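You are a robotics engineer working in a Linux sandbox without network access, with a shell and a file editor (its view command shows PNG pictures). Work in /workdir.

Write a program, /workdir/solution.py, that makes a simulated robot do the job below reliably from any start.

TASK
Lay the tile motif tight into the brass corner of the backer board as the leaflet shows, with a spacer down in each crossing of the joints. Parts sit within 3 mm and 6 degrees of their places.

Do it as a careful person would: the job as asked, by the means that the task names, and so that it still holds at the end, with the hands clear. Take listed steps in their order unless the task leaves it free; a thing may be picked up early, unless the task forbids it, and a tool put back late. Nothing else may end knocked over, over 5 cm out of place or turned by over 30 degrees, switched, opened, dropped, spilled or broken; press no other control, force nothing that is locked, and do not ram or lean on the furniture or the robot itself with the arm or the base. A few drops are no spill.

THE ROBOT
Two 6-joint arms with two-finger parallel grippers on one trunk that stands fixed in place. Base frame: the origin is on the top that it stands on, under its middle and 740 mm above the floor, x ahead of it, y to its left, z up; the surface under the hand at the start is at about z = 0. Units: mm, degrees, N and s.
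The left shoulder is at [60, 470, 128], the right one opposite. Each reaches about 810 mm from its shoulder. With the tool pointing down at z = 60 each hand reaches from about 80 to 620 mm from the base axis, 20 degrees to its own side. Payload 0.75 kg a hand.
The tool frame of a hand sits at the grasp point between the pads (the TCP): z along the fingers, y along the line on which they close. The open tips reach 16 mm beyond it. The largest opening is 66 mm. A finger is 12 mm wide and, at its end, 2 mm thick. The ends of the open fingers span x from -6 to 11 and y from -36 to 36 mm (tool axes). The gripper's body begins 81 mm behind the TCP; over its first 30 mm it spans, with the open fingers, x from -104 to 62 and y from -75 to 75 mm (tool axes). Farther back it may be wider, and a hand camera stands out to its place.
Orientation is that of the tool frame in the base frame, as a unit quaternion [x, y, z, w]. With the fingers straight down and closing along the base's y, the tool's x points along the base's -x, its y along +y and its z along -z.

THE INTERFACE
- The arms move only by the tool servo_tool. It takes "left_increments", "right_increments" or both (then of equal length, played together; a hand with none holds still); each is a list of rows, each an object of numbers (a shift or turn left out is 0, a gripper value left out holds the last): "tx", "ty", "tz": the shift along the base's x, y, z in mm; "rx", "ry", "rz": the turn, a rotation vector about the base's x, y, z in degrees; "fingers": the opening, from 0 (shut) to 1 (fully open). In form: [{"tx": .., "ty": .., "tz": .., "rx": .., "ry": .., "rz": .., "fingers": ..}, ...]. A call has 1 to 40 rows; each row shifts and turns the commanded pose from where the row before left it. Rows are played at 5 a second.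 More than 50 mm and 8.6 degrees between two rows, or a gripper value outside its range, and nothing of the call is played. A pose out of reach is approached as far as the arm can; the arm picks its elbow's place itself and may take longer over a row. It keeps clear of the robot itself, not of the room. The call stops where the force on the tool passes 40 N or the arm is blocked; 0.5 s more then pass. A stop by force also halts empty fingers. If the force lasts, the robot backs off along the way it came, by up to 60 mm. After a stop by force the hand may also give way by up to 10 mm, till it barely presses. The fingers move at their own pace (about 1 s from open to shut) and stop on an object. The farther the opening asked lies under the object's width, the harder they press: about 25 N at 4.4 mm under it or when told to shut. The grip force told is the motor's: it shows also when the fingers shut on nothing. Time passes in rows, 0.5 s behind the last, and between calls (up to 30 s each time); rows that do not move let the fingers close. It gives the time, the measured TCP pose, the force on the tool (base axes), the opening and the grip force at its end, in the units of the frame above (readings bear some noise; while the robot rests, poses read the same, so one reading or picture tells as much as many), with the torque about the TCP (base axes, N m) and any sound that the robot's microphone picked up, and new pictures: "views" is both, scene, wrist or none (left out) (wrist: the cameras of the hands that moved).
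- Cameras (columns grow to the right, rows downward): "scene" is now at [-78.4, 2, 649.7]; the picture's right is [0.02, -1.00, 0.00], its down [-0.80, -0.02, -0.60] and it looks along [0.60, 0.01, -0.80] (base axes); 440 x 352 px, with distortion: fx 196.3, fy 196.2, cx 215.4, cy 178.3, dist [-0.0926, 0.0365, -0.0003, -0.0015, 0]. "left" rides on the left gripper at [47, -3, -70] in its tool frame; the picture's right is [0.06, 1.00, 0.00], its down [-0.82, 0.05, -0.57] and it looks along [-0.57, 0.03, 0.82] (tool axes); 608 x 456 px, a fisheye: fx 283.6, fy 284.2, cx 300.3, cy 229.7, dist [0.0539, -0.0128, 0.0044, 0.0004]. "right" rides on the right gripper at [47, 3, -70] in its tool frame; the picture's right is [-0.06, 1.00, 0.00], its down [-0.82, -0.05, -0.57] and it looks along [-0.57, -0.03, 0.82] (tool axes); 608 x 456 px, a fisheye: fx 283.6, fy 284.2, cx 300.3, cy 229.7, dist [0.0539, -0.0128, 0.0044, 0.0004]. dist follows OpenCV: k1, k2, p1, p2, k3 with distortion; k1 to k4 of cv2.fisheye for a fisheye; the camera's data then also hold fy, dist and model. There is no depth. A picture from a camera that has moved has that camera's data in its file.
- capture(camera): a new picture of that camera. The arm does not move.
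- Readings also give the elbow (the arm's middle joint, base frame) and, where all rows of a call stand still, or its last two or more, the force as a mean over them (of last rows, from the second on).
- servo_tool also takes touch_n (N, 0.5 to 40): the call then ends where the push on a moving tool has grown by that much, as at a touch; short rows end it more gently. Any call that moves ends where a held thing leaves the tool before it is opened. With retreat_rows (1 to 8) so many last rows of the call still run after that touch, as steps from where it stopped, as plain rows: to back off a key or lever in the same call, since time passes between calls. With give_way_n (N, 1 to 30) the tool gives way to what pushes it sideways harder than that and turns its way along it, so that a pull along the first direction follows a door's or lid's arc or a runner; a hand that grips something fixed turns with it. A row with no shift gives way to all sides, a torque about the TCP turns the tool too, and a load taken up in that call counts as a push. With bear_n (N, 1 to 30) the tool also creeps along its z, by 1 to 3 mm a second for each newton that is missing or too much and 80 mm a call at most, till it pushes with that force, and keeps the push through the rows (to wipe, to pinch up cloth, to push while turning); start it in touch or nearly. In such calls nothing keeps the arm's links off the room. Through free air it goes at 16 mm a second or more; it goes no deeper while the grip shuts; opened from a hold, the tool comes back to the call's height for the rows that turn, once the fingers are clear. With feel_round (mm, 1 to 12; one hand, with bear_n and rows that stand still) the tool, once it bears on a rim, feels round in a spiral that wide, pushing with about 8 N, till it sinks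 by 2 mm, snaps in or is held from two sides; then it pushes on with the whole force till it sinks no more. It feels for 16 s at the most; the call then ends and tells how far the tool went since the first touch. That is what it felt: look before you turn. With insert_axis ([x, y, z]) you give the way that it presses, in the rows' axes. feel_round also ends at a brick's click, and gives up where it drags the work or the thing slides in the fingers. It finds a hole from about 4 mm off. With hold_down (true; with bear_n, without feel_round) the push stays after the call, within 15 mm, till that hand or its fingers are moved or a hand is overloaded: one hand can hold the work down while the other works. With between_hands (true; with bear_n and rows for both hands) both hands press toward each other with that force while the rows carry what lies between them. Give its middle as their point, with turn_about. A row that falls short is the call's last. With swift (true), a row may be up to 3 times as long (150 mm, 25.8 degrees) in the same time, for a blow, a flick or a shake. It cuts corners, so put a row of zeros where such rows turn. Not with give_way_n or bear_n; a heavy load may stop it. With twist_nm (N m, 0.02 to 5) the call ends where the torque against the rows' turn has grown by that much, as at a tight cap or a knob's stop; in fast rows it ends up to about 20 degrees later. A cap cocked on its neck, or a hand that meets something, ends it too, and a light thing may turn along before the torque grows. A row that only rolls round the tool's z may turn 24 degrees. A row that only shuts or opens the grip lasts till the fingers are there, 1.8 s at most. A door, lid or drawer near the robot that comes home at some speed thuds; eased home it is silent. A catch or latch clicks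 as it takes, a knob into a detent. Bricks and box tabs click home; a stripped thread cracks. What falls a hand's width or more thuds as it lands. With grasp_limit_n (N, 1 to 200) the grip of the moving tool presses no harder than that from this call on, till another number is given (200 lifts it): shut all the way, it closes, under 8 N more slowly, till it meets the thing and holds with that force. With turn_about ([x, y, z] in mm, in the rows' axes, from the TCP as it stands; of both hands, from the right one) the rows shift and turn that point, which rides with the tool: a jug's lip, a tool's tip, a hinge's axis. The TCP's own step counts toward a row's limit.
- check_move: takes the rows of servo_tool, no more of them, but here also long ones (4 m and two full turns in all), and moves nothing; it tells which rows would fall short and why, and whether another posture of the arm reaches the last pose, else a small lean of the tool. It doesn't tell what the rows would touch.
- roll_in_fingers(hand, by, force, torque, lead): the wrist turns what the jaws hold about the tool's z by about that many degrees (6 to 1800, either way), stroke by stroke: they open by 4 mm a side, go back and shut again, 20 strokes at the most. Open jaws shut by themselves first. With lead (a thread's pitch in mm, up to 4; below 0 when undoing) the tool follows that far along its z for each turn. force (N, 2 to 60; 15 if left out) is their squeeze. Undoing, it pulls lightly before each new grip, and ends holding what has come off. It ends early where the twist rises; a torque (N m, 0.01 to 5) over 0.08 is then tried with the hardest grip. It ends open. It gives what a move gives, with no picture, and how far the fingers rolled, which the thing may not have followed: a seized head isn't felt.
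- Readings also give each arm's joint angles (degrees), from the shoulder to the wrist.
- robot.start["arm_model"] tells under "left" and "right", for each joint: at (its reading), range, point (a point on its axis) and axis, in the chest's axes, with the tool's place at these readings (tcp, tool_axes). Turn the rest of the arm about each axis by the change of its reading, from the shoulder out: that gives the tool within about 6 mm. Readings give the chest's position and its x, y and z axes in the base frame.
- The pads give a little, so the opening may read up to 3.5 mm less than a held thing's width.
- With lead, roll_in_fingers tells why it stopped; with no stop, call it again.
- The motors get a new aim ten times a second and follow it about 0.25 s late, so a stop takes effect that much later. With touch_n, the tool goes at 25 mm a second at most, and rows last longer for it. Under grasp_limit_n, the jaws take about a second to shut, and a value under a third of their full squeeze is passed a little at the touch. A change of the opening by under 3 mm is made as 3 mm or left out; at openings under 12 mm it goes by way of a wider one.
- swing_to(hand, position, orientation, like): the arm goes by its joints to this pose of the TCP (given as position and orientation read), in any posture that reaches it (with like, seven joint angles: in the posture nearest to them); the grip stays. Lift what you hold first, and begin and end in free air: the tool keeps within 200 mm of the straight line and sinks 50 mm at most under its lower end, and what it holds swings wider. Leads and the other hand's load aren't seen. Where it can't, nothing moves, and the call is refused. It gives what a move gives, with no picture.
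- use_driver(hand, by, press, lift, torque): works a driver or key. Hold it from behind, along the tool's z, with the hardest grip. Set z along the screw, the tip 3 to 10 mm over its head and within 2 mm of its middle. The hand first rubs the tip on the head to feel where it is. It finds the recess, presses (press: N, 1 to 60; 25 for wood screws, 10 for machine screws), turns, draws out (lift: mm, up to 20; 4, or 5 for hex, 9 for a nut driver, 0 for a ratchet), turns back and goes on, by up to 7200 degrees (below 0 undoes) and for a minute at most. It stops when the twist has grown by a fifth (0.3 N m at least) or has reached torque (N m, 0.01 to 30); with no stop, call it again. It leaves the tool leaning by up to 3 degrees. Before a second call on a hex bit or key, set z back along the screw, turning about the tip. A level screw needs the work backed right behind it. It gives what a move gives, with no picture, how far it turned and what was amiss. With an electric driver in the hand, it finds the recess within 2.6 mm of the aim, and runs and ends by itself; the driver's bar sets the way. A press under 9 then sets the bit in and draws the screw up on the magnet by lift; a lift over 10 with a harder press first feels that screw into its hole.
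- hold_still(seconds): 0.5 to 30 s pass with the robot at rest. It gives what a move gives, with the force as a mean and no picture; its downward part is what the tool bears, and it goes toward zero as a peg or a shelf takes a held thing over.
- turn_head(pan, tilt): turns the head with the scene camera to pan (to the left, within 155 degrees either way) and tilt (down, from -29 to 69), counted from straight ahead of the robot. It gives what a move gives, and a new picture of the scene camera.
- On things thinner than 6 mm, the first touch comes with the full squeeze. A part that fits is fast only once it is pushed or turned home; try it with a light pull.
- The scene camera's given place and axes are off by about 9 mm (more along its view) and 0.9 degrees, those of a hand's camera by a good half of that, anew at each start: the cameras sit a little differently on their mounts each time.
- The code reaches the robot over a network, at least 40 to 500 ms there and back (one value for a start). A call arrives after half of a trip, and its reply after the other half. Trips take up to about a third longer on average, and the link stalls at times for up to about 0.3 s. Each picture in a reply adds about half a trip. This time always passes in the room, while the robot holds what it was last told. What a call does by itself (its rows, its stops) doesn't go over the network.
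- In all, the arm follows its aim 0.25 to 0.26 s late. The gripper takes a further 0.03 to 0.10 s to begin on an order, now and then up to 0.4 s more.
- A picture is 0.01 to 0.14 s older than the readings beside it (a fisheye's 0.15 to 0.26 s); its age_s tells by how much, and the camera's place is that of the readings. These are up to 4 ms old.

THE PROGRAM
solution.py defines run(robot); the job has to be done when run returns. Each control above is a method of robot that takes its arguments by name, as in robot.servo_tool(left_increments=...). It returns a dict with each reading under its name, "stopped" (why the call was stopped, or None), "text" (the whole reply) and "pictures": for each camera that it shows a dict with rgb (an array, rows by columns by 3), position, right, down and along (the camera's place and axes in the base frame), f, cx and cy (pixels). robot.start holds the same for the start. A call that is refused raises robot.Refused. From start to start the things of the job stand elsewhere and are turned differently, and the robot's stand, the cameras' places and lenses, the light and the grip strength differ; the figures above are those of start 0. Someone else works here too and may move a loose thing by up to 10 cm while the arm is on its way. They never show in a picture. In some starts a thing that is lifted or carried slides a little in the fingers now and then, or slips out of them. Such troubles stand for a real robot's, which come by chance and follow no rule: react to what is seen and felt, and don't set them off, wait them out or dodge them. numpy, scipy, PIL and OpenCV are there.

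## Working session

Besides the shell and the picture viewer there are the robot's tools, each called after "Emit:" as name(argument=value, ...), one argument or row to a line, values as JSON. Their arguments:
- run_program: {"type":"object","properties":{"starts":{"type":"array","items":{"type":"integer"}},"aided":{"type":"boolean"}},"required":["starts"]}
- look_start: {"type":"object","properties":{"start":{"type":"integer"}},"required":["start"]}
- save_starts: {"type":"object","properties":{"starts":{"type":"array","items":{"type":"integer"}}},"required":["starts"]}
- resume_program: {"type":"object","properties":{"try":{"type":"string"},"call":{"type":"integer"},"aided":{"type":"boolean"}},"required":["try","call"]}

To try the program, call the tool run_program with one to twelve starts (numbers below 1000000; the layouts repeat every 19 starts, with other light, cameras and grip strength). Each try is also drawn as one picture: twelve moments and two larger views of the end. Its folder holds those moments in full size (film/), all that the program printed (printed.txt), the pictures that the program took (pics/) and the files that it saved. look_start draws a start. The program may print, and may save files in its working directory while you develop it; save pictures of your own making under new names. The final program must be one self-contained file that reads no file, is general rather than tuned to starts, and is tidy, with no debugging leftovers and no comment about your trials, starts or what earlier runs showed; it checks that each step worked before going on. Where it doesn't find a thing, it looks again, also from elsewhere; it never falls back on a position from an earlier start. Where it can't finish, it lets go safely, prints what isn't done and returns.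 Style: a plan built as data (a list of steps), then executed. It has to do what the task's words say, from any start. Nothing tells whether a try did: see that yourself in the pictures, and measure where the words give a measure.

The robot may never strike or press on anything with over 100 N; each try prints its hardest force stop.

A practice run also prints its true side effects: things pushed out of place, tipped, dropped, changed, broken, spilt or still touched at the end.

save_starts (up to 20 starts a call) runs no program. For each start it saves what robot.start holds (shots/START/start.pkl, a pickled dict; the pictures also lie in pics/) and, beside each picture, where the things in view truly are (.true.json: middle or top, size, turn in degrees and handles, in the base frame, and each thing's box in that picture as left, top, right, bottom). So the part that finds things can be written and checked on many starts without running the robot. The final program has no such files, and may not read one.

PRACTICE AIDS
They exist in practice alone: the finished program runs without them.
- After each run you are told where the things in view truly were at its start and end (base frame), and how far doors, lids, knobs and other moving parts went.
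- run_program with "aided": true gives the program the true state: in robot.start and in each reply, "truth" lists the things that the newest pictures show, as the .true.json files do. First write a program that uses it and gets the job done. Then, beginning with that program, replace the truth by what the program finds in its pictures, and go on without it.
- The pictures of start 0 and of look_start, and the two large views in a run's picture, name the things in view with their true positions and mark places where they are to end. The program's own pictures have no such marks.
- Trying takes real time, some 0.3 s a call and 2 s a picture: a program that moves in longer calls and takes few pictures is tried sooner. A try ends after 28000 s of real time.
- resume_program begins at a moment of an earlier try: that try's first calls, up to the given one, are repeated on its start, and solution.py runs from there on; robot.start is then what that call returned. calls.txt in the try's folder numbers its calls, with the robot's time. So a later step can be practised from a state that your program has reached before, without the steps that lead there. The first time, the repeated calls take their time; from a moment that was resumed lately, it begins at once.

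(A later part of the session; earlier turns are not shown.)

```bash
cd /workdir && cat src/a_*.py src/b_*.py
```

```text
"""Lays a 3 x 3 tile motif into the brass corner of a backer board and sets its four spacers.

Everything is found by fitting the known shapes of the parts to camera pictures. The same fits
calibrate the arms, whose readings are a few degrees off. Units: mm and degrees, base frame.
"""
import contextlib
import itertools

import cv2
import numpy as np
from scipy.linalg import block_diag
from scipy.ndimage import binary_fill_holes
from scipy.optimize import linear_sum_assignment
from scipy.spatial.transform import Rotation

# ---------------------------------------------------------------------------------- geometry

UP = np.array([0.0, 0.0, 1.0])
RAD = np.pi / 180
ANY_WAY = (0, 90, 180, 270)


def unit(v):
    v = np.asarray(v, float)
    return v / (np.linalg.norm(v, axis=-1, keepdims=True) + 1e-12)


def wrap(angle, period=360.0):
    return (angle + period / 2) % period - period / 2


def rot_x(a):
    c, s = np.cos(a * RAD), np.sin(a * RAD)
    return np.array([[1.0, 0, 0], [0, c, -s], [0, s, c]])


def rot_y(a):
    c, s = np.cos(a * RAD), np.sin(a * RAD)
    return np.array([[c, 0, s], [0, 1.0, 0], [-s, 0, c]])


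def rot_z(a):
    c, s = np.cos(a * RAD), np.sin(a * RAD)
    return np.array([[c, -s, 0], [s, c, 0], [0, 0, 1.0]])


def rot_of(vector):
    return cv2.Rodrigues(np.asarray(vector, float) * RAD)[0]


def vector_of(rot):
    return Rotation.from_matrix(rot).as_rotvec() / RAD


def pose(position=(0, 0, 0), rot=None):
    out = np.eye(4)
    out[:3, 3] = position
    if rot is not None:
        out[:3, :3] = rot
    return out


def inv(frame):
    return pose(-frame[:3, :3].T @ frame[:3, 3], frame[:3, :3].T)


def apply(frame, points):
    return np.asarray(points, float) @ frame[:3, :3].T + frame[:3, 3]


def shifted(frame, by):
    return pose(frame[:3, 3] + by, frame[:3, :3])


def from_twist(twist):
    return pose(twist[:3], rot_of(twist[3:]))


def to_twist(frame):
    return np.r_[frame[:3, 3], vector_of(frame[:3, :3])]


def step_between(a, b):
    """The shift and the turn, both in base axes, that take pose a to pose b."""
    return np.r_[b[:3, 3] - a[:3, 3], vector_of(b[:3, :3] @ a[:3, :3].T)]


def stepped(frame, step):
    return pose(frame[:3, 3] + step[:3], rot_of(step[3:]) @ frame[:3, :3])


def yaw_of(frame):
    return np.arctan2(frame[1, 0] - frame[0, 1], frame[0, 0] + frame[1, 1]) / RAD


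def tilt_of(frame):
    return np.arccos(np.clip(frame[2, 2], -1, 1)) / RAD


def flat(x, y, z, yaw):
    return pose((x, y, z), rot_z(yaw))


def pointing_down(yaw, lean=0.0):
    """Tool axes: the hand camera faces along yaw, and the fingers lean that way by lean."""
    return rot_z(yaw) @ rot_y(180 - lean)


def grid(*axes):
    return np.stack(np.meshgrid(*axes, indexing="ij"), -1).reshape(-1, len(axes))


def variance(*sigmas):
    return np.diag(np.square(np.hstack(sigmas), dtype=float))


def box_distance(points, low, high):
    """Signed distance of points from an axis-aligned box."""
    d = np.maximum(np.asarray(low) - points, points - np.asarray(high))
    return np.linalg.norm(np.maximum(d, 0), axis=-1) + np.minimum(d.max(-1), 0)


def box_hides(eye, points, low, high):
    """Whether an axis-aligned box lies between the eye and each of the points."""
    ray = points - eye
    ray = np.where(np.abs(ray) < 1e-9, 1e-9, ray)
    a, b = (np.asarray(low) - eye) / ray, (np.asarray(high) - eye) / ray
    near, far = np.minimum(a, b).max(-1), np.maximum(a, b).min(-1)
    return (near < far) & (far > 0) & (near < 1 - 0.5 / np.linalg.norm(ray, axis=-1))


# ---------------------------------------------------------------------------------- pictures

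TABLE_RGB = np.array([115.0, 130.0, 100.0])


def above(x, level, soft):
    return np.clip((x - level) / (2 * soft) + 0.5, 0, 1)


def below(x, level, soft):
    return 1 - above(x, level, soft)


# How well a colour fits each class, from r = log(R/G), b = log(B/G) and the brightness l,
# in a picture that is balanced on the green of the table.
COLOURS = {
    "blue": lambda r, b, l: above(b - r, 0.26, 0.08) * above(b, 0.1, 0.06) * above(r, -0.6, 0.1),
    "teal": lambda r, b, l: below(r, -0.36, 0.1) * below(b, 0.1, 0.08) * above(b - r, 0.1, 0.1),
    "yellow": lambda r, b, l: below(b, -0.68, 0.12) * below(r, 0.5, 0.08) * above(r, 0.03, 0.05)
    * below(b + 1.3 * r, -0.3, 0.12),
    "orange": lambda r, b, l: above(r + 0.35 * b, 0.2, 0.06) * below(b + 0.3 * r, 0.02, 0.06),
    "table": lambda r, b, l: below(r, 0.5, 0.08) * above(r, -0.35, 0.08) * below(b, -0.15, 0.05),
    "wood": lambda r, b, l: above(r, 0.09, 0.03) * below(r, 0.48, 0.08) * below(b, -0.22, 0.05)
    * above(b + 1.3 * r, -0.35, 0.12),
    "grey": lambda r, b, l: neutral(r, b) * above(l, 0.55, 0.15) * below(l, 1.75, 0.2),
    "white": lambda r, b, l: neutral(r, b) * (0.6 * above(l, 0.8, 0.15) + 0.4 * above(l, 1.4, 0.2)),
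    "dark": lambda r, b, l: below(np.hypot(r - 0.03, b + 0.04), 0.2, 0.08) * below(l, 0.85, 0.2),
}


def neutral(r, b):
    return below(np.abs(r - 0.04), 0.09, 0.04) * below(np.abs(b + 0.07), 0.16, 0.05)


def colour_fit(name, rgb):
    c = np.log(rgb + 8)
    return COLOURS[name](c[..., 0] - c[..., 1], c[..., 2] - c[..., 1], rgb[..., 1] / TABLE_RGB[1])


class View:
    """A picture with its lens, its camera's pose and what the robot itself hides in it."""

    def __init__(self, picture, gain=None):
        self.focal = np.array([picture["f"], picture["fy"]])
        self.middle = np.array([picture["cx"], picture["cy"]])
        self.dist = np.asarray(picture["dist"], float)
        self.fisheye = picture["model"] == "fisheye"
        axes = np.array([picture["right"], picture["down"], picture["along"]], float).T
        self.pose = pose(picture["position"], Rotation.from_matrix(axes).as_matrix())
        raw = np.asarray(picture["rgb"], np.float32)[..., :3]
        self.gain = self.balance(raw, gain)
        self.rgb = (raw * self.gain).astype(np.float32)
        self.hidden = np.zeros(raw.shape[:2], np.float32)
        if self.fisheye:
            self.hidden[:] = 1
            cv2.circle(self.hidden, tuple(int(v) for v in self.middle), 312, 0, -1)
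        self.maps = {}

    @staticmethod
    def balance(raw, earlier):
        c = raw[::3, ::3].reshape(-1, 3) + 1
        r, b = np.log(c[:, 0] / c[:, 1]), np.log(c[:, 2] / c[:, 1])
        table = c[(r < -0.04) & (r > -0.3) & (b < -0.14) & (b > -0.5) & (c[:, 1] > 45)]
        if earlier is not None and len(table) < 3000:
            return earlier
        if len(table) < 30:
            return np.ones(3)
        hue = np.median(table / table[:, 1:2], axis=0)
        return TABLE_RGB / (hue * np.percentile(table[:, 1], 60))

    def colour(self, name, blur=1):
        """How well each pixel fits a colour class."""
        if (name, blur) not in self.maps:
            self.maps[name, blur] = (colour_fit(name, self.rgb).astype(np.float32) if blur == 1
                                     else cv2.blur(self.colour(name), (blur, blur)))
        return self.maps[name, blur]

    def pixels(self, p):
        """Pixels of points given in the camera's frame."""
        k = self.dist
        if self.fisheye:
            radius = np.hypot(p[..., 0], p[..., 1]) + 1e-9
            angle = np.arctan2(radius, p[..., 2])
            s = angle * angle
            bent = angle * (1 + s * (k[0] + s * (k[1] + s * (k[2] + s * k[3]))))
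            return p[..., :2] * (bent / radius)[..., None] * self.focal + self.middle
        depth = np.maximum(p[..., 2], 1.0)
        x, y = np.clip(p[..., 0] / depth, -3, 3), np.clip(p[..., 1] / depth, -3, 3)
        s = x * x + y * y
        g = 1 + s * (k[0] + s * (k[1] + s * k[4]))
        bent = np.stack([x * g + 2 * k[2] * x * y + k[3] * (s + 2 * x * x),
                         y * g + k[2] * (s + 2 * y * y) + 2 * k[3] * x * y], -1)
        return bent * self.focal + self.middle

    @property
    def eye(self):
        return self.pose[:3, 3]

    def scale_at(self, point):
        """Pixels to the millimetre at a point."""
        return self.focal[0] / np.linalg.norm(point - self.eye)

    def project(self, points):
        return self.pixels(apply(inv(self.pose), points))

    def rays(self, pixels):
        """Unit directions of pixels in the base frame."""
        d = (np.asarray(pixels, float).reshape(-1, 2) - self.middle) / self.focal
        if self.fisheye:
            k, bent = self.dist, np.linalg.norm(d, axis=1) + 1e-9
            angle = bent
            for _ in range(8):
                s = angle * angle
                angle = bent / (1 + s * (k[0] + s * (k[1] + s * (k[2] + s * k[3]))))
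            local = np.c_[d * (np.sin(angle) / bent)[:, None], np.cos(angle)]
        else:
            local = np.c_[d, np.ones(len(d))]
            for _ in range(12):
                local[:, :2] += d - (self.pixels(local) - self.middle) / self.focal
        return unit(local) @ self.pose[:3, :3].T

    def on_plane(self, pixels, height):
        rays = self.rays(pixels)
        reach = (height - self.pose[2, 3]) / np.minimum(rays[:, 2], -0.02)
        return self.pose[:3, 3] + rays * reach[:, None]

    @staticmethod
    def sample(image, pixels, outside=0.0):
        uv = np.asarray(pixels, np.float32)
        if not uv.size:
            return np.zeros(uv.shape[:-1] + image.shape[2:])
        rows = uv.reshape(-1, uv.shape[-2], 2)
        out = cv2.remap(image, rows[..., 0], rows[..., 1], cv2.INTER_LINEAR,
                        borderMode=cv2.BORDER_CONSTANT, borderValue=(outside,) * 3)
        return out.reshape(uv.shape[:-1] + image.shape[2:])

    def shows(self, pixels):
        return self.sample(self.hidden, pixels, 1.0) < 0.05

    def hide(self, points, margin=2):
        """Masks the convex hull of points."""
        hull = cv2.convexHull(np.clip(self.project(points), -999, 1999).astype(np.float32))
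        hull = hull.round().astype(np.int32)
        cv2.fillConvexPoly(self.hidden, hull, 1)
        cv2.polylines(self.hidden, [hull], True, 1, 2 * margin + 1)


# ---------------------------------------------------------------------------------- edge fits

class Body:
    """A rigid thing, which may ride on a parent.

    doubt is the covariance of its shift and turn in the parent's axes, before a fit and after.
    """

    boxes = ()
    fringe = 0.0

    def __init__(self, frame, parent=None):
        self.parent = parent
        self.pose = frame
        self.doubt = self.doubt_after = np.zeros((6, 6))
        self.seen = self.expected = self.match = 0
        self.sides = {}

    @property
    def pose(self):
        return self.local if self.parent is None else self.parent.pose @ self.local

    @pose.setter
    def pose(self, frame):
        self.local = frame if self.parent is None else inv(self.parent.pose) @ frame

    @property
    def position(self):
        return self.pose[:3, 3]

    @property
    def share(self):
        """The part of its expected edges that the last fit found."""
        return self.seen / max(self.expected, 1)

    def ride_on(self, parent):
        frame = self.pose
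        self.parent = parent
        self.pose = frame

    def lines(self, eye):
        """The edges seen from the eye: (from, to, inward direction, colour within, name)."""
        return []

    def samples(self, view):
        """Own points along the edges, their pixels, outward normals, colours and edge names."""
        frame = self.pose
        a, b, within, colours, names = map(np.array, zip(*self.lines(apply(inv(frame), view.eye))))
        ends = view.project(apply(frame, [a, (a + b) / 2, b]))
        length = np.linalg.norm(np.diff(ends, axis=0), axis=2).sum(0)
        counts = np.clip(length / 4, 3, 45).astype(int)
        margins = np.minimum(0.3, 3 / np.maximum(length, 1))
        along = np.concatenate([np.linspace(m, 1 - m, n) for m, n in zip(margins, counts)])
        line = np.repeat(np.arange(len(a)), counts)
        points = a[line] + along[:, None] * (b - a)[line]
        uv, ahead, inside = view.project(
            apply(frame, [points, points + 0.1 * unit(b - a)[line], points + 0.1 * within[line]]))
        normal = unit(ahead - uv)[:, ::-1] * (1, -1)
        normal *= -np.sign((normal * (inside - uv)).sum(1))[:, None]
        return points, uv, normal, colours[line], names[line]

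    def play(self, view, points, found, normal):
        """By how many pixels the edges that were found may fairly miss their samples."""
        return np.zeros(len(points))

    def distance(self, points):
        local = apply(inv(self.pose), points)
        return np.min([box_distance(local, *box) for box in self.boxes], axis=0)

    def hides(self, eye, points):
        to_local = inv(self.pose)
        eye, points = apply(to_local, eye), apply(to_local, points)
        return np.any([box_hides(eye, points, *box) for box in self.boxes], axis=0)


def rectangle(half_x, half_y):
    return [(-half_x, -half_y), (half_x, -half_y), (half_x, half_y), (-half_x, half_y)]


def outline(eye, corners, top, foot, colours, grazing=0.0):
    """Silhouette lines of an upright prism whose corners run anticlockwise.

    The foot of a face that is seen at a slope under grazing is left out.
    """
    lines = []
    colours = [colours] * len(corners) if isinstance(colours, str) else colours
    for i, (a, b) in enumerate(zip(corners, corners[1:] + corners[:1])):
        inward = unit([a[1] - b[1], b[0] - a[0], 0])
        outside = (a - eye[:2]) @ inward[:2]
        if not 0 < outside < grazing * (eye[2] - foot):
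            z = foot if outside > 0 else top
            lines.append(((*a, z), (*b, z), inward, colours[i], str(i)))
    return lines


def edge_samples(view, body, others=()):
    """The samples of a body's edges that nothing hides."""
    samples = body.samples(view)
    points, uv, normal = samples[:3]
    keep = view.shows(uv + 2 * normal) & view.shows(uv - 2 * normal)
    lifted = apply(body.pose, points) + UP * 0.7
    for other in others:
        if other is not body:
            keep &= ~other.hides(view.eye, lifted)
    return [values[keep] for values in samples]


def match_edges(view, uv, normal, colours, window):
    """Looks along each normal for the border of the colour within. Gives offsets and weights."""
    if not len(uv):
        return np.zeros(0), np.zeros(0)
    pad = 4
    offsets = np.arange(-window - pad, window + pad + 1)
    at = uv[:, None] + offsets[None, :, None] * normal[:, None]
    side = np.c_[normal[:, 1], -normal[:, 0]][:, None] * 1.2
    rgb = sum(view.sample(view.rgb, at + k * side) for k in (-1, 0, 1)) / 3
    count = 2 * window + 1

    def part(values, k):
        return values[:, pad + k:pad + k + count]

    inner, outer = (part(rgb, -2) + part(rgb, -3)) / 2, (part(rgb, 2) + part(rgb, 3)) / 2
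    change = np.linalg.norm(np.log(inner + 15) - np.log(outer + 15), axis=-1)
    way = unit(inner - outer)
    slope = [((part(rgb, k - 1) - part(rgb, k + 1)) * way).sum(-1) for k in (-1, 0, 1)]
    score = above(change, 0.22, 0.14) * ((slope[1] >= slope[0]) & (slope[1] > slope[2]))
    score *= np.clip(slope[1] / (np.linalg.norm(inner - outer, axis=-1) + 1e-6), 0, 0.7) / 0.7
    free = view.shows(at)
    score *= part(free, -2) & part(free, 2)
    for name in set(colours):
        rows = colours == name
        alike = colour_fit(name, outer[rows])
        brighter = inner[rows][..., 1] > outer[rows][..., 1]
        if name == "white":
            alike = np.where(brighter, 0.3 * alike, 1.0)
        elif name in ("wood", "grey"):
            alike = np.where(inner[rows][..., 1] > 1.25 * outer[rows][..., 1], 0.3 * alike, alike)
        elif name == "dark":
            alike = np.where(brighter, alike, 0.3 * alike)
        score[rows] *= colour_fit(name, inner[rows]) * (1 - 0.9 * alike)
    best = (score * np.exp(-0.5 * (offsets[pad:-pad] / (window + 0.5)) ** 2)).argmax(1)
    rows = np.arange(len(uv))
    before, peak, after = (s[rows, best] for s in slope)
    fine = np.clip(0.5 * (before - after) / np.minimum(before - 2 * peak + after, -1e-6), -1, 1)
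    return best - window + fine, above(score[rows, best], 0.25, 0.15)


def fit(view, bodies, windows, blockers=(), prior=None, pivot=None, guess=()):
    """Moves the bodies, and with a prior also the camera, onto the picture's edges.

    prior is the covariance of the camera's step about the pivot and of the first bodies' steps,
    and guess what these begin as. Gives all the steps and their covariance.
    """
    pivot = view.eye.copy() if pivot is None else pivot
    doubt = block_diag(np.zeros((6, 6)), *(body.doubt for body in bodies))
    if prior is not None:
        doubt[:len(prior), :len(prior)] = prior
    belief = np.linalg.inv(doubt + 1e-8 * np.eye(len(doubt)))
    first, first_camera = [b.local for b in bodies], view.pose
    state = np.r_[guess, np.zeros(len(doubt) - len(guess))].reshape(-1, 6)

    def take_steps():
        view.pose = pose(pivot) @ from_twist(state[0]) @ pose(-pivot) @ first_camera
        for moved, frame, step in zip(bodies, first, state[1:]):
            moved.local = stepped(frame, step)

    take_steps()
    for window in windows:
        matches = []
        for body in bodies:
            points, uv, normal, colours, names = edge_samples(view, body, [*bodies, *blockers])
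            reach = max(window, int(body.fringe * view.scale_at(body.position)))
            offset, weight = match_edges(view, uv, normal, colours, reach)
            found = uv + offset[:, None] * normal
            play = body.play(view, points, found, normal)
            matches.append((points, found, normal, weight, play, names, names[:, None] == names))
        for scale in np.maximum(window * np.array([1.0, 0.6, 0.35, 0.2]), 0.6):
            stiffness, pull = belief.copy(), -belief @ state.ravel()
            for body, (points, found, normal, weight, play, names, alike) in zip(bodies, matches):
                world = apply(body.pose, points)
                local = apply(inv(view.pose), world)
                uv = view.pixels(local)
                miss = ((found - uv) * normal).sum(1)
                slope = ((view.pixels(local + 0.01 * np.eye(3)[:, None]) - uv) * normal).sum(2).T
                slope = slope @ view.pose[:3, :3].T / 0.01
                rows = np.zeros((len(points),) + state.shape)
                rows[:, 0] = -np.c_[slope, np.cross(world - pivot - state[0, :3], slope) * RAD]
                mover = body
                while mover in bodies:
                    axes = np.eye(3) if mover.parent is None else mover.parent.pose[:3, :3]
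                    turn = np.cross(world - mover.position, slope) * RAD
                    rows[:, 1 + bodies.index(mover)] = np.c_[slope @ axes, turn @ axes]
                    mover = mover.parent
                rows = rows.reshape(len(points), state.size)
                w = weight / (1 + (miss / (scale + play)) ** 2) ** 2
                w /= 0.3 + (0.03 + 0.3 * play ** 2) * (alike @ w) + 0.1 * scale ** 2
                stiffness += rows.T @ (rows * w[:, None])
                pull += rows.T @ (miss * w)
                good = (weight > 0.3) & (np.abs(miss) < 1.2 + play)
                body.seen, body.expected = int(good.sum()), len(points)
                body.sides = {name: int(good[names == name].sum()) for name in set(names)}
            state += np.linalg.solve(stiffness, pull).reshape(state.shape)
            take_steps()
    covariance = np.linalg.inv(stiffness)
    for i, body in enumerate(bodies, 1):
        body.doubt_after = covariance[6 * i:6 * i + 6, 6 * i:6 * i + 6]
    return state.ravel(), covariance


def contrast(view, at, normal, colours, reach):
    """How much better each sample's colour fits within its edge than outside, and if it shows."""
    inner, outer = at - normal * reach, at + normal * reach
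    gain = np.zeros(at.shape[:-1])
    for name in set(colours):
        rows, image = colours == name, view.colour(name, int(reach) | 1)
        gain[:, rows] = view.sample(image, inner[:, rows]) - view.sample(image, outer[:, rows])
    shown = view.shows(inner) & view.shows(outer)
    return gain * shown, shown


def gathered(view, bodies, blockers, count):
    """About so many samples of the bodies' edges: base-frame points, normals and colours."""
    samples = [edge_samples(view, body, [*bodies, *blockers]) for body in bodies]
    points = np.vstack([apply(body.pose, own[0]) for body, own in zip(bodies, samples)])
    some = slice(None, None, max(len(points) // count, 1))
    return [points[some]] + [np.concatenate([own[k] for own in samples])[some] for k in (2, 3)]


def search(view, bodies, frames, span, step, blockers=()):
    """Tries the first body, with its riders, at these poses, each shifted level by up to span.

    Gives the best pose near each of them, the best first.
    """
    first, found = bodies[0].local, []
    steps = np.arange(-round(span / step), round(span / step) + 1) * step
    shifts = grid(steps, steps, [0.0])
    for frame in frames:
        bodies[0].pose = frame
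        points, normal, colours = gathered(view, bodies, blockers, 40 * len(bodies))
        score = np.zeros(1)
        if len(points) >= 8:
            reach = max(step * view.scale_at(frame[:3, 3]), 1.5)
            gain, shown = contrast(view, view.project(points + shifts[:, None]), normal, colours, reach)
            score = gain.sum(1) / (shown.sum(1) + 10)
        found.append((score.max(), shifted(frame, shifts[score.argmax()])))
    bodies[0].local = first
    return [frame for _, frame in sorted(found, key=lambda pair: -pair[0])]


def align(view, bodies, prior, pivot):
    """Draws steps of the camera about the pivot, and gives those that suit the picture best."""
    points, normal, colours = gathered(view, bodies, (), 150)
    chance, belief = np.random.default_rng(0), np.linalg.inv(prior)
    best = np.zeros((1, 6))
    for spread, reach in ((1.2, 12), (0.5, 7), (0.25, 4), (0.12, 3)):
        steps = chance.multivariate_normal(np.zeros(6), prior * spread ** 2, 1500)
        steps += best[np.arange(len(steps)) % len(best)]
        rots = Rotation.from_rotvec(steps[:, 3:] * RAD).as_matrix()
        at = view.project((points - pivot - steps[:, None, :3]) @ rots + pivot)
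        score = contrast(view, at, normal, colours, reach)[0].sum(1) - ((steps @ belief) * steps).sum(1) / 2
        best = steps[np.argsort(-score)[:10]]
    return best[0]
```

```bash
cd /workdir && cat src/c_*.py src/d_*.py
```

```text
# ---------------------------------------------------------------------------------- the things

TIP = np.array([3.6, 0.0, 16.3])
TILE, TILE_HEIGHT, PITCH = 50.0, 10.0, 53.0
BACKER_TOP, RAIL_TOP, RAIL = 26.0, 36.0, 78.5
DISC, KNOB, KNOB_TOP, BLADE, BLADE_DEPTH = 13.0, 6.0, 17.0, 8.0, 7.0


def finger_section(height):
    """The x span of a finger, and its y span outward from the jaw, at a height above its tip."""
    return ((TIP[0] - 5 - 0.358 * height, TIP[0] + 5 + 0.205 * height),
            (0.098 * height - 0.07, 1.43 + 0.42 * height))


def finger_corner(opening, side, height, i, j):
    xs, ys = finger_section(height)
    return (xs[i], side * (opening / 2 + ys[j]), TIP[2] - height)


def finger_points(opening, sides=(-1, 1)):
    """Points on the fingers, in the tool frame."""
    points = []
    for height in (0, 3, 6, 9, 12, 16, 20, 25, 30, 36, 44, 52, 62, 74, 86):
        (x0, x1), ys = finger_section(height)
        points += [(x, side * (opening / 2 + y), TIP[2] - height)
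                   for x in np.linspace(x0, x1, 4) for y in ys for side in sides]
    return np.array(points)


# The slide rail, the motor's housing, the camera and the wrist, in the tool frame.
HAND_POINTS = np.vstack([grid(np.linspace(-35, 30, 3), np.linspace(-75, 75, 7), (-81, -111)),
                         grid((-104, -75, -45), (-35, 0, 35), (-95, -135)),
                         grid((45, 66), (-24, 0, 24), (-67, -100)),
                         grid((-45, 45), (-45, 45), (-150, -200))])


class Fingers(Body):
    """Both fingers of a hand, in the tool frame."""

    def __init__(self, frame, opening):
        super().__init__(frame)
        self.opening = opening

    def lines(self, eye):
        lines = []
        for side in (-1, 1):
            for a, b, within, name in (((0, 0, 0), (55, 0, 0), (1, 0, 0), "far"),
                                       ((0, 0, 0), (0, 1, 0), (0, 0, -1), "end"),
                                       ((0, 1, 1), (32, 1, 1), (0, -side, 0), "near")):
                lines.append((finger_corner(self.opening, side, *a),
                              finger_corner(self.opening, side, *b), within, "dark", f"{name}{side}"))
        return lines

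    def mask(self, view):
        heights = (0, 10, 20, 30, 40, 50, 60, 72, 85)
        for side in (-1, 1):
            for span in zip(heights, heights[1:]):
                points = [finger_corner(self.opening, side, height, i, j)
                          for height in span for i in (0, 1) for j in (0, 1)]
                if span[0] >= 40:
                    points += [(x, y + side * 40, z) for x, y, z in points]
                view.hide(apply(self.pose, points))


class Board(Body):
    """A board, with its frame on the table under its middle."""

    def __init__(self, frame, half_x, half_y, height, colour):
        super().__init__(frame)
        self.corners, self.height, self.colour = rectangle(half_x, half_y), height, colour
        self.boxes = [((-half_x, -half_y, 0), (half_x, half_y, height))]
        self.vertices = grid(*zip(*self.boxes[0]))

    def lines(self, eye):
        return outline(eye, self.corners, self.height, self.height, self.colour)

    def within(self, points):
        """How far points lie inside its outline, seen from above."""
        return -box_distance(apply(inv(self.pose), points)[..., :2], *self.corners[::2])


class Rails(Body):
    """The brass corner, at -x, +y of the backer board on which it rides."""

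    OUTER = RAIL + 12
    boxes = [((-OUTER, RAIL, BACKER_TOP), (100, OUTER, RAIL_TOP)),
             ((-OUTER, -100, BACKER_TOP), (-RAIL, OUTER, RAIL_TOP))]

    def lines(self, eye):
        inner, outer = RAIL + 0.15, self.OUTER - 0.15
        corners = [(-outer, -99.7), (-inner, -99.7), (-inner, inner), (99.7, inner), (99.7, outer),
                   (-outer, outer)]
        return outline(eye, corners, RAIL_TOP + 0.1, BACKER_TOP, "yellow", grazing=0.4)

    def mask(self, view, margin):
        for low, high in self.boxes:
            along = np.subtract(high, low) * (np.subtract(high, low) > 50) / 8
            for i in range(8):
                view.hide(apply(self.pose, grid(*zip(low + i * along, high - (7 - i) * along))), margin)


class Tile(Body):
    """A tile, with its frame at the middle of its face. A corner tile is white at -x, +y."""

    fringe = 1.5
    boxes = [((-25, -25, -TILE_HEIGHT), (25, 25, 0))]
    vertices = grid((-25, 25), (-25, 25), (-TILE_HEIGHT, 0))
    hull = grid(np.linspace(-25, 25, 5), np.linspace(-25, 25, 5), (-TILE_HEIGHT, 0))

    def __init__(self, frame, kind):
        super().__init__(frame)
        self.kind, self.slot = kind, None

    def lines(self, eye):
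        colours = ["blue", "blue", "white", "white"] if self.kind == "corner" else self.kind
        lines = outline(eye, rectangle(25, 25), 0, -self.fringe / 2, colours)
        if self.kind == "corner":
            lines.append(((-22, -22, 0), (22, 22, 0), unit([1, -1, 0]), "blue", "split"))
        return lines

    def play(self, view, points, found, normal):
        """The glaze runs a little way down the sides, and it may glint along the face's rim."""
        scale = view.scale_at(self.position)
        side, face = view.project(apply(self.pose, [points, points * (1, 1, 0)]))
        across = np.array([-3, 2, 3 + 1.3 * scale])[:, None, None] * normal
        inner, rim, beyond = view.sample(view.rgb, found + across).min(-1)
        glints = rim > 1.3 * np.maximum(inner, beyond) + 10
        return np.abs(((side - face) * normal).sum(1)) + 1.2 * scale * glints

    def mask(self, view, margin=2):
        view.hide(apply(self.pose, self.hull), margin)

    def left_at(self, frame):
        """Its like, as it comes to rest when it is let go of at a pose."""
        return Tile(frame, self.kind)

    def rate(self, view, blockers=()):
        """How well it explains a view to which it has just been fitted, from 0 to 1."""
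        return self.share


def ring(radius, z, count=24):
    angles = np.arange(count) * 2 * np.pi / count
    return np.c_[radius * np.cos(angles), radius * np.sin(angles), np.full(count, z)]


class Spacer(Body):
    """A spacer, with its frame under the middle of its disc and its knob along z."""

    kind, slot = "spacer", None
    blade = np.vstack([grid((-BLADE, BLADE), (-1.2, 1.2), (0, 1.6 - BLADE_DEPTH)),
                       grid((-BLADE, BLADE), (-0.2, 0.2), [-BLADE_DEPTH])])
    parts = {"disc": np.vstack([ring(DISC, 0, 32), ring(DISC, 2, 32)]),
             "knob": np.vstack([ring(KNOB, 2), ring(KNOB, KNOB_TOP - 1), ring(KNOB - 1, KNOB_TOP)]),
             "blade x": blade, "blade y": blade[:, [1, 0, 2]]}
    vertices = hull = np.vstack(list(parts.values()))

    def samples(self, view):
        frame, found = self.pose, []
        pixels = {name: view.project(apply(frame, part)).astype(np.float32)
                  for name, part in self.parts.items()}
        order = {name: cv2.convexHull(uv, returnPoints=False).ravel() for name, uv in pixels.items()}
        rims = {name: pixels[name][order[name]] for name in pixels}
        normals = {name: unit(np.roll(rim, -1, 0) - rim)[:, ::-1] * (1, -1)
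                   for name, rim in rims.items()}
        for name, rim in rims.items():
            sides = np.linalg.norm(np.roll(rim, -1, 0) - rim, axis=1) + 1e-6
            ends = np.cumsum(sides)
            count = int(np.clip(ends[-1] / (1.5 if "blade" in name else 2.5), 8, 90))
            at = (np.arange(count) + 0.5) * ends[-1] / count
            side = np.searchsorted(ends, at)
            along = (1 - (ends[side] - at) / sides[side])[:, None]
            corners = self.parts[name][order[name]]
            points = corners[side] + along * (np.roll(corners, -1, 0) - corners)[side]
            uv = view.project(apply(frame, points))
            keep = np.ones(count, bool)
            for other in set(rims) - {name}:
                for probe in (uv, uv + 2.5 * normals[name][side]):
                    keep &= ((probe[:, None] - rims[other]) * normals[other]).sum(2).max(1) > 0.5
            quarter = (np.arctan2(*normals[name][side].T) // (np.pi / 2)).astype(int)
            found.append((points[keep], uv[keep], normals[name][side][keep],
                          np.full(count, "orange")[keep],
                          np.array([f"{name} {k}" for k in quarter])[keep]))
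        return [np.concatenate(values) for values in zip(*found)]

    def distance(self, points):
        local = apply(inv(self.pose), points)
        flat_points = np.stack([np.hypot(local[..., 0], local[..., 1]), local[..., 2]], -1)
        drums = [(DISC, 0, 2), (BLADE, -BLADE_DEPTH, 0), (KNOB, 2, KNOB_TOP)]
        return np.min([box_distance(flat_points, (-r, a), (r, b)) for r, a, b in drums], axis=0)

    def hides(self, eye, points):
        middle = apply(self.pose, (0, 0, 4))
        rays = unit(points - eye)
        reach = rays @ (middle - eye)
        near = np.linalg.norm(eye + rays * reach[:, None] - middle, axis=1) < DISC + 3
        return near & (reach < np.linalg.norm(points - eye, axis=1) + DISC)

    def mask(self, view, margin=2):
        for part in self.parts.values():
            view.hide(apply(self.pose, part), margin)

    def left_at(self, frame):
        """Its like, as it comes to rest when it is let go of at a pose."""
        tilt = 0 if tilt_of(frame) < 15 else 54.5 if tilt_of(frame) < 68 else 116
        rot = rot_z(np.arctan2(frame[1, 2], frame[0, 2]) / RAD) @ rot_y(tilt)
        return Spacer(resting(self.vertices, rot, *frame[:2, 3], apply(frame, self.vertices)[:, 2].min()))

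    def rate(self, view, blockers=()):
        """How well its silhouette and its edges suit the orange round it, from 0 to 1."""
        middle = view.project(apply(self.pose, (0, 0, 4)))
        half = int(24 * view.scale_at(self.position))
        corner = middle.round() - half
        pixels = corner + grid(np.arange(2 * half), np.arange(2 * half))[:, ::-1]
        drawn = np.zeros((2 * half, 2 * half), np.uint8)
        for part in self.parts.values():
            points = apply(self.pose, part)
            for other in blockers:
                if other is not self and other.distance(self.position) < 40:
                    points = points[~other.hides(view.eye, points + UP)]
            if len(points) > 2:
                uv = cv2.convexHull((view.project(points) - corner).astype(np.float32))
                cv2.fillConvexPoly(drawn, (uv * 16).astype(np.int32), 255, shift=4)
        rows = pixels.reshape(2 * half, 2 * half, 2)
        shown, orange = view.shows(rows), view.sample(view.colour("orange"), rows)
        both = np.minimum(drawn / 255, orange)[shown].sum()
        return 0.75 * both / (np.maximum(drawn / 255, orange)[shown].sum() + 1) + 0.25 * self.share


# A spacer stands on its cross or its knob, or lies on its rim and one blade, two blades or its knob.
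SPACER_RESTS = ([rot_z(a) @ rot_y(tilt) for tilt in (0, 180) for a in range(0, 90, 18)]
                + [rot_z(a) @ rot_y(tilt) @ rot_z(spin) for a in range(0, 360, 15)
                   for tilt, spin in ((44.4, 45), (54.5, 0), (116, 0), (116, 30), (116, 60))])


def resting(vertices, rot, x, y, height):
    """The pose in which a thing that is turned by rot touches a level top."""
    return pose((x, y, height - (vertices @ rot[2]).min()), rot)


# ---------------------------------------------------------------------------------- the arms

JOINTS = [0, 1, 3, 4, 5, 6]
UPPER_ARM_BEND = 11.31
STRAIGHTEST_ELBOW, STRAIGHTEST_WRIST = 36.0, 12.0
OVERREACH = np.array([5, 5, 16, 5, 6, 5])


class Trouble(Exception):
    """A step did not work out."""


class Linkage:
    """The geometry of one arm, in closed form."""

    def __init__(self, start, side):
        model = start["arm_model"][side]
        points = np.array(model["point"], float)
        self.sign = 1 if side == "right" else -1
        self.shoulder = points[1] + start["chest position"]
        self.lengths = np.linalg.norm(np.diff([*points[[1, 3, 5]], model["tcp"]], axis=0), axis=1)
        self.limits = np.array(model["range"], float)[JOINTS] + (7, -7)
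        self.limits[[2, 4], 0] = STRAIGHTEST_ELBOW, STRAIGHTEST_WRIST

    def chain(self, q):
        """The tool's pose, and each joint's axis and a point on it."""
        s, (upper, fore, hand) = self.sign, self.lengths
        waist = rot_z(s * q[0])
        elbow = self.shoulder + waist @ rot_y(q[1] + UPPER_ARM_BEND)[:, 2] * upper
        forearm = waist @ rot_y(q[1] + q[2])
        wrist = elbow + forearm[:, 2] * fore
        rolled = forearm @ rot_z(s * q[3])
        tool = rolled @ rot_y(q[4]) @ rot_z(s * q[5])
        axes = [s * UP, waist[:, 1], waist[:, 1], s * forearm[:, 2], rolled[:, 1], s * tool[:, 2]]
        return (pose(wrist + tool[:, 2] * hand, tool), np.array(axes),
                np.array([self.shoulder, self.shoulder, elbow, wrist, wrist, wrist]))

    def tool(self, q):
        return self.chain(q)[0]

    def jacobian(self, q):
        tool, axes, points = self.chain(q)
        return np.c_[np.cross(axes, tool[:3, 3] - points) * RAD, axes].T

    def loads(self, q):
        """The weight that each joint bears, about 1 at the most."""
        tool, axes, points = self.chain(q)
        shoulder, _, elbow, wrist = points[:4]
        middles = np.array([shoulder + elbow, elbow + wrist, 1.3 * wrist + 0.7 * tool[:3, 3]]) / 2
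        borne = np.array([[0, 0, 0], [1, 0.9, 1], [0, 0.9, 1], [0, 0, 1], [0, 0, 1], [0, 0, 0]])
        lever = borne @ middles - borne.sum(1)[:, None] * points
        return (np.cross(lever, -UP) * axes).sum(1) / (1, 1000, 500, 70, 70, 1)

    def solve(self, frame):
        """The elbow-up joint angles for a pose, with the arm straight if it is too far."""
        s, (upper, fore, hand) = self.sign, self.lengths
        w = frame[:3, 3] - frame[:3, 2] * hand - self.shoulder
        span = np.clip(np.linalg.norm(w), 50, upper + fore - 0.01)
        bearing = np.arctan2(w[1], w[0]) / RAD
        lift = np.arccos((upper ** 2 + span ** 2 - fore ** 2) / (2 * upper * span))
        q1 = (np.arctan2(np.hypot(w[0], w[1]), w[2]) - lift) / RAD - UPPER_ARM_BEND
        inner = np.arccos((upper ** 2 + fore ** 2 - span ** 2) / (2 * upper * fore)) / RAD
        q2 = 180 - inner + UPPER_ARM_BEND
        m = (rot_z(bearing) @ rot_y(q1 + q2)).T @ frame[:3, :3]
        return np.array([s * bearing, q1, q2, s * np.arctan2(m[1, 2], m[0, 2]) / RAD,
                         np.arccos(np.clip(m[2, 2], -1, 1)) / RAD,
                         s * np.arctan2(m[2, 1], -m[2, 0]) / RAD])

    def room(self, q):
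        """How far each joint is from the end of its useful range."""
        return np.minimum(q - self.limits[:, 0], self.limits[:, 1] - q)


class Servo:
    """Learns how far the joints come to rest from their aim, by friction and by their load."""

    def __init__(self, linkage):
        self.linkage = linkage
        # Shift and turn from the motors' aim to the command; friction; its growth; sag.
        self.terms = np.r_[0, 0, -8.3, 0.9 * linkage.sign, 0.75, 0,
                           0.12, 0.45, 0.27, 0.12, 0.2, 0.17, 0.9, 0.2, -1.5, -0.5, -0.3, -0.1]
        self.doubt = np.diag(np.r_[1, 1, 1.5, [0.15] * 3, 0.05, 0.15, 0.08, 0.05, 0.06, 0.06,
                                   0.2, 0.1, 0.2, 0.2, 0.3, 0.2] ** 2)

    def rows(self, q, ways):
        load = self.linkage.loads(q)
        return np.c_[np.diag(ways), np.diag(ways * np.abs(load))[:, 1:3], np.diag(load)[:, 1:5]]

    def lag(self, q, ways):
        return self.rows(q, ways) @ self.terms[6:]

    def command(self, aim):
        return shifted(self.linkage.tool(aim), self.terms[:3]) @ pose(rot=rot_of(self.terms[3:6]))

    def aim(self, command):
        return self.linkage.solve(shifted(command, -self.terms[:3]) @ pose(rot=rot_of(-self.terms[3:6])))

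    def learn(self, command, q, ways):
        """Takes in where the joints that have just slid, in these ways, came to rest."""
        slid, aim = ways != 0, self.aim(command)
        back = np.linalg.inv(self.linkage.jacobian(aim))
        rows = np.c_[back[:, :3], back[:, 3:] @ command[:3, :3], self.rows(q, ways)][slid]
        miss = (aim - q - self.lag(q, ways))[slid]
        spread = rows @ self.doubt @ rows.T + np.diag(0.2 ** 2 + miss ** 2 / 4)
        gain = self.doubt @ rows.T @ np.linalg.inv(spread)
        self.terms = self.terms + gain @ miss
        self.doubt = self.doubt - gain @ rows @ self.doubt


class Arm:
    """One arm. Its poses are true ones: the readings, corrected by what its camera has shown."""

    LEVERS = np.array([9.0, 8.0, 6.0, 3.5, 3.5, 0.6])
    FULL_OPENING = 66.0

    def __init__(self, robot, side):
        self.robot, self.side = robot, side
        self.linkage = Linkage(robot.start, side)
        self.servo = Servo(self.linkage)
        self.offsets = np.zeros(12)
        self.rest_error = (np.eye(4), np.zeros(6))
        self.extra_lag = np.zeros((3, 6))
        self.ways = np.zeros(6, int)
        self.held = self.gain = None
        self.held_width = self.push_error = 0.0
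        self.parked = False
        self.take(robot.start)
        self.command = self.reading
        self.camera = inv(self.reading) @ View(self.picture).pose

    def take(self, reply):
        """Takes in a reply's readings."""
        def value(name):
            return np.array(reply[f"{self.side}_{name}"], float)

        self.reading = pose(value("position"), Rotation.from_quat(value("orientation")).as_matrix())
        q, noise = value("joint angles")[JOINTS], np.repeat((0.1, 0.12), 3)
        rows = self.linkage.jacobian(q) / noise[:, None]
        miss = step_between(self.linkage.tool(q), self.reading) / noise
        self.q = q + np.linalg.solve(rows.T @ rows + np.eye(6) / 0.035 ** 2, rows.T @ miss)
        self.opening, self.grip_force = float(value("opening")), float(value("grip_force"))
        self.lift_force = value("wrist_force")[2]
        self.picture = (reply.get("pictures") or {}).get(self.side)
        self.pose = stepped(self.model(), self.error_near(self.model()))

    def bend(self, q):
        """How far the joints truly lie from their readings."""
        sag = np.zeros(6)
        sag[[1, 2, 4]] = self.offsets[9:]
        return self.offsets[:6] + sag * self.linkage.loads(q)

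    def model(self, q=None):
        q = self.q if q is None else q
        return shifted(self.linkage.tool(q + self.bend(q)), self.offsets[6:9])

    def model_rows(self):
        """How the tool's pose changes with each offset."""
        rows = self.linkage.jacobian(self.q + self.bend(self.q))
        return np.c_[rows, np.eye(6)[:, :3], (rows * self.linkage.loads(self.q))[:, [1, 2, 4]]]

    def error_near(self, frame):
        """What the last picture left unexplained, as far as it still holds at a pose."""
        where, error = self.rest_error
        return error * np.exp(-np.sum((step_between(where, frame) / np.repeat((90, 40), 3)) ** 2))

    def saw_itself_at(self, frame):
        self.rest_error = (frame, step_between(self.model(), frame))
        self.pose = frame

    def joints_for(self, frame):
        frame = shifted(stepped(frame, -self.error_near(frame)), -self.offsets[6:9])
        q = self.linkage.solve(frame)
        return q - self.bend(q - self.offsets[:6])

    def strain(self, frame):
        """What a pose costs the arm: little in the middle of its range, infinite outside."""
        q = self.joints_for(frame)
        room = self.linkage.room(q)
        if room.min() < 0:
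            return np.inf
        return np.sum(np.clip(1 - room / (10, 10, 25, 20, 15, 15), 0, 1) ** 2) + (q[3] / 120) ** 2

    def play(self, aims, opening=None, rest=2, look=False):
        """Sends the motors through these aims."""
        commands = [self.command] + [self.servo.command(aim) for aim in aims]
        steps = []
        for step in map(step_between, commands, commands[1:]):
            parts = int(np.linalg.norm(step[3:]) / 20) + 1
            steps += [step / parts] * parts
        steps += [np.zeros(6)] * rest
        self.command, self.parked = commands[-1], False
        for first in range(0, len(steps), 40):
            self.send(steps[first:first + 40], opening, look and first + 40 >= len(steps))

    def send(self, steps, opening, look):
        rows = [dict(zip(("tx", "ty", "tz", "rx", "ry", "rz"), map(float, step))) for step in steps]
        if opening is not None:
            rows[0]["fingers"] = float(np.clip(opening / self.FULL_OPENING, 0, 1))
        call = {f"{self.side}_increments": rows}
        if np.any(np.linalg.norm(np.reshape(steps, (-1, 2, 3)), axis=2) > (49, 8.4)):
            call["swift"] = True
        if look:
            call["views"] = "wrist"
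        reply = self.robot.servo_tool(**call)
        self.take(reply)
        if reply["stopped"] or "out of reach" in reply["text"]:
            self.command = self.reading
            self.servo.doubt[:6, :6] += np.diag(np.repeat((6.0, 1.0), 3) ** 2)
            raise Trouble(f"the {self.side} arm stopped short: {reply['stopped'] or 'out of reach'}")

    def drive(self, path, **options):
        """Takes the joints along a path, with the aims leading by what friction and load need."""
        if np.any(self.linkage.room(path[-1]) < np.minimum(self.linkage.room(self.q) - 2, -OVERREACH)):
            raise Trouble(f"a pose is out of the {self.side} arm's range")
        start, aim, aims, at = self.q, self.servo.aim(self.command), [], self.q
        self.extra_lag *= np.exp(-np.sum((path[-1] - start) ** 2) / 30 ** 2)
        driven = np.zeros(6, bool)
        for q in path:
            moves = np.abs(q - at) * self.LEVERS > 0.15
            self.ways = np.where(moves, np.sign(q - at), self.ways).astype(int)
            driven |= moves
            at = np.where(moves, q, at)
            lead = q + self.servo.lag(q, self.ways) + self.extra_lag[self.ways, range(6)]
            if not driven[1]:
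                aim[1] = (q + self.servo.lag(q, 0.4 * self.ways))[1]
            aims.append(np.where(driven, lead, aim))
        self.play(aims, **options)
        if self.lift_force < 7:
            slid = (self.q - start) * self.ways > 1.0
            self.servo.learn(self.command, self.q, self.ways * slid)
            lag = self.servo.aim(self.command) - self.q - self.servo.lag(self.q, self.ways)
            change = 0.35 * driven * (lag - self.extra_lag[self.ways, range(6)])
            self.extra_lag[self.ways, range(6)] += change
            self.extra_lag[-self.ways, range(6)] += 0.4 * change

    def path(self, frames, step):
        """The joint angles that take the tool in straight lines through these poses."""
        path, last = [], self.q
        for frame in frames:
            goal = self.joints_for(frame)
            a, b = self.linkage.tool(last)[:3, 3], self.linkage.tool(goal)[:3, 3]
            count = int(max(np.linalg.norm(b - a) / step, np.abs(goal - last).max() * 2.5 / step)) + 1
            for share in np.arange(1, count + 1) / count:
                q = last + share * (goal - last)
                for _ in range(2):
                    rows, miss = self.linkage.jacobian(q)[:3, :3], a + share * (b - a) - self.linkage.tool(q)[:3, 3]
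                    q[:3] += np.linalg.solve(rows.T @ rows + 0.2 * np.eye(3), rows.T @ miss)
                path.append(q)
            path[-1] = last = goal
        return path

    def move(self, *frames, step=12.0, **options):
        self.drive(self.path(frames, step), **options)

    def nudge(self, frame, point=TIP, slack=1.5, step=5.0, **options):
        """A short move that brings one point of the tool exactly to its place at a pose.

        It spares the shoulder, whose friction is high, where that turns the tool by under slack.
        """
        lever = self.pose[:3, :3] @ point
        rows = self.linkage.jacobian(self.q + self.bend(self.q))
        rows[:3] += np.cross(rows[3:].T * RAD, lever).T
        miss = np.r_[apply(frame, point) - apply(self.pose, point), step_between(self.pose, frame)[3:]]
        if np.linalg.norm(miss[3:]) > 8:
            self.move(frame, step=step, **options)
            return
        weights = np.array([10, 10, 10, 1, 1, 3.0])
        change = np.linalg.solve(rows, miss)
        others = [0, 2, 3, 4, 5]
        spared = np.zeros(6)
        spared[others] = np.linalg.lstsq(rows[:, others] * weights[:, None], miss * weights, None)[0]
        if np.linalg.norm((rows @ spared - miss)[3:]) < slack:
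            change = spared
        count = int(max(np.linalg.norm(miss[:3]) / step, np.abs(change).max() / 5)) + 1
        self.drive([self.q + change * k / count for k in range(1, count + 1)], **options)

    def miss(self, frame, point=TIP):
        return apply(frame, point) - apply(self.pose, point)

    def settle(self, frame, level, upright, point=TIP, tries=7):
        """Nudges till a point of the tool is within these tolerances. Tells whether it is."""
        for left in range(tries, -1, -1):
            miss = self.miss(frame, point)
            if np.hypot(miss[0], miss[1]) < level and abs(miss[2]) < upright:
                return True
            if left:
                self.nudge(frame, point)
        return False

    def set_fingers(self, opening, look=False):
        self.play([], opening=opening, rest=2, look=look)

    def grips(self, width):
        return self.grip_force > 5 and -5 < self.opening - width < 2.5

    def points(self, opening=None):
        """Points on the fingers and on what they hold, in the tool frame."""
        points = finger_points(self.opening if opening is None else opening)
        return np.vstack([points, apply(self.held.local, self.held.hull)]) if self.held else points
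```

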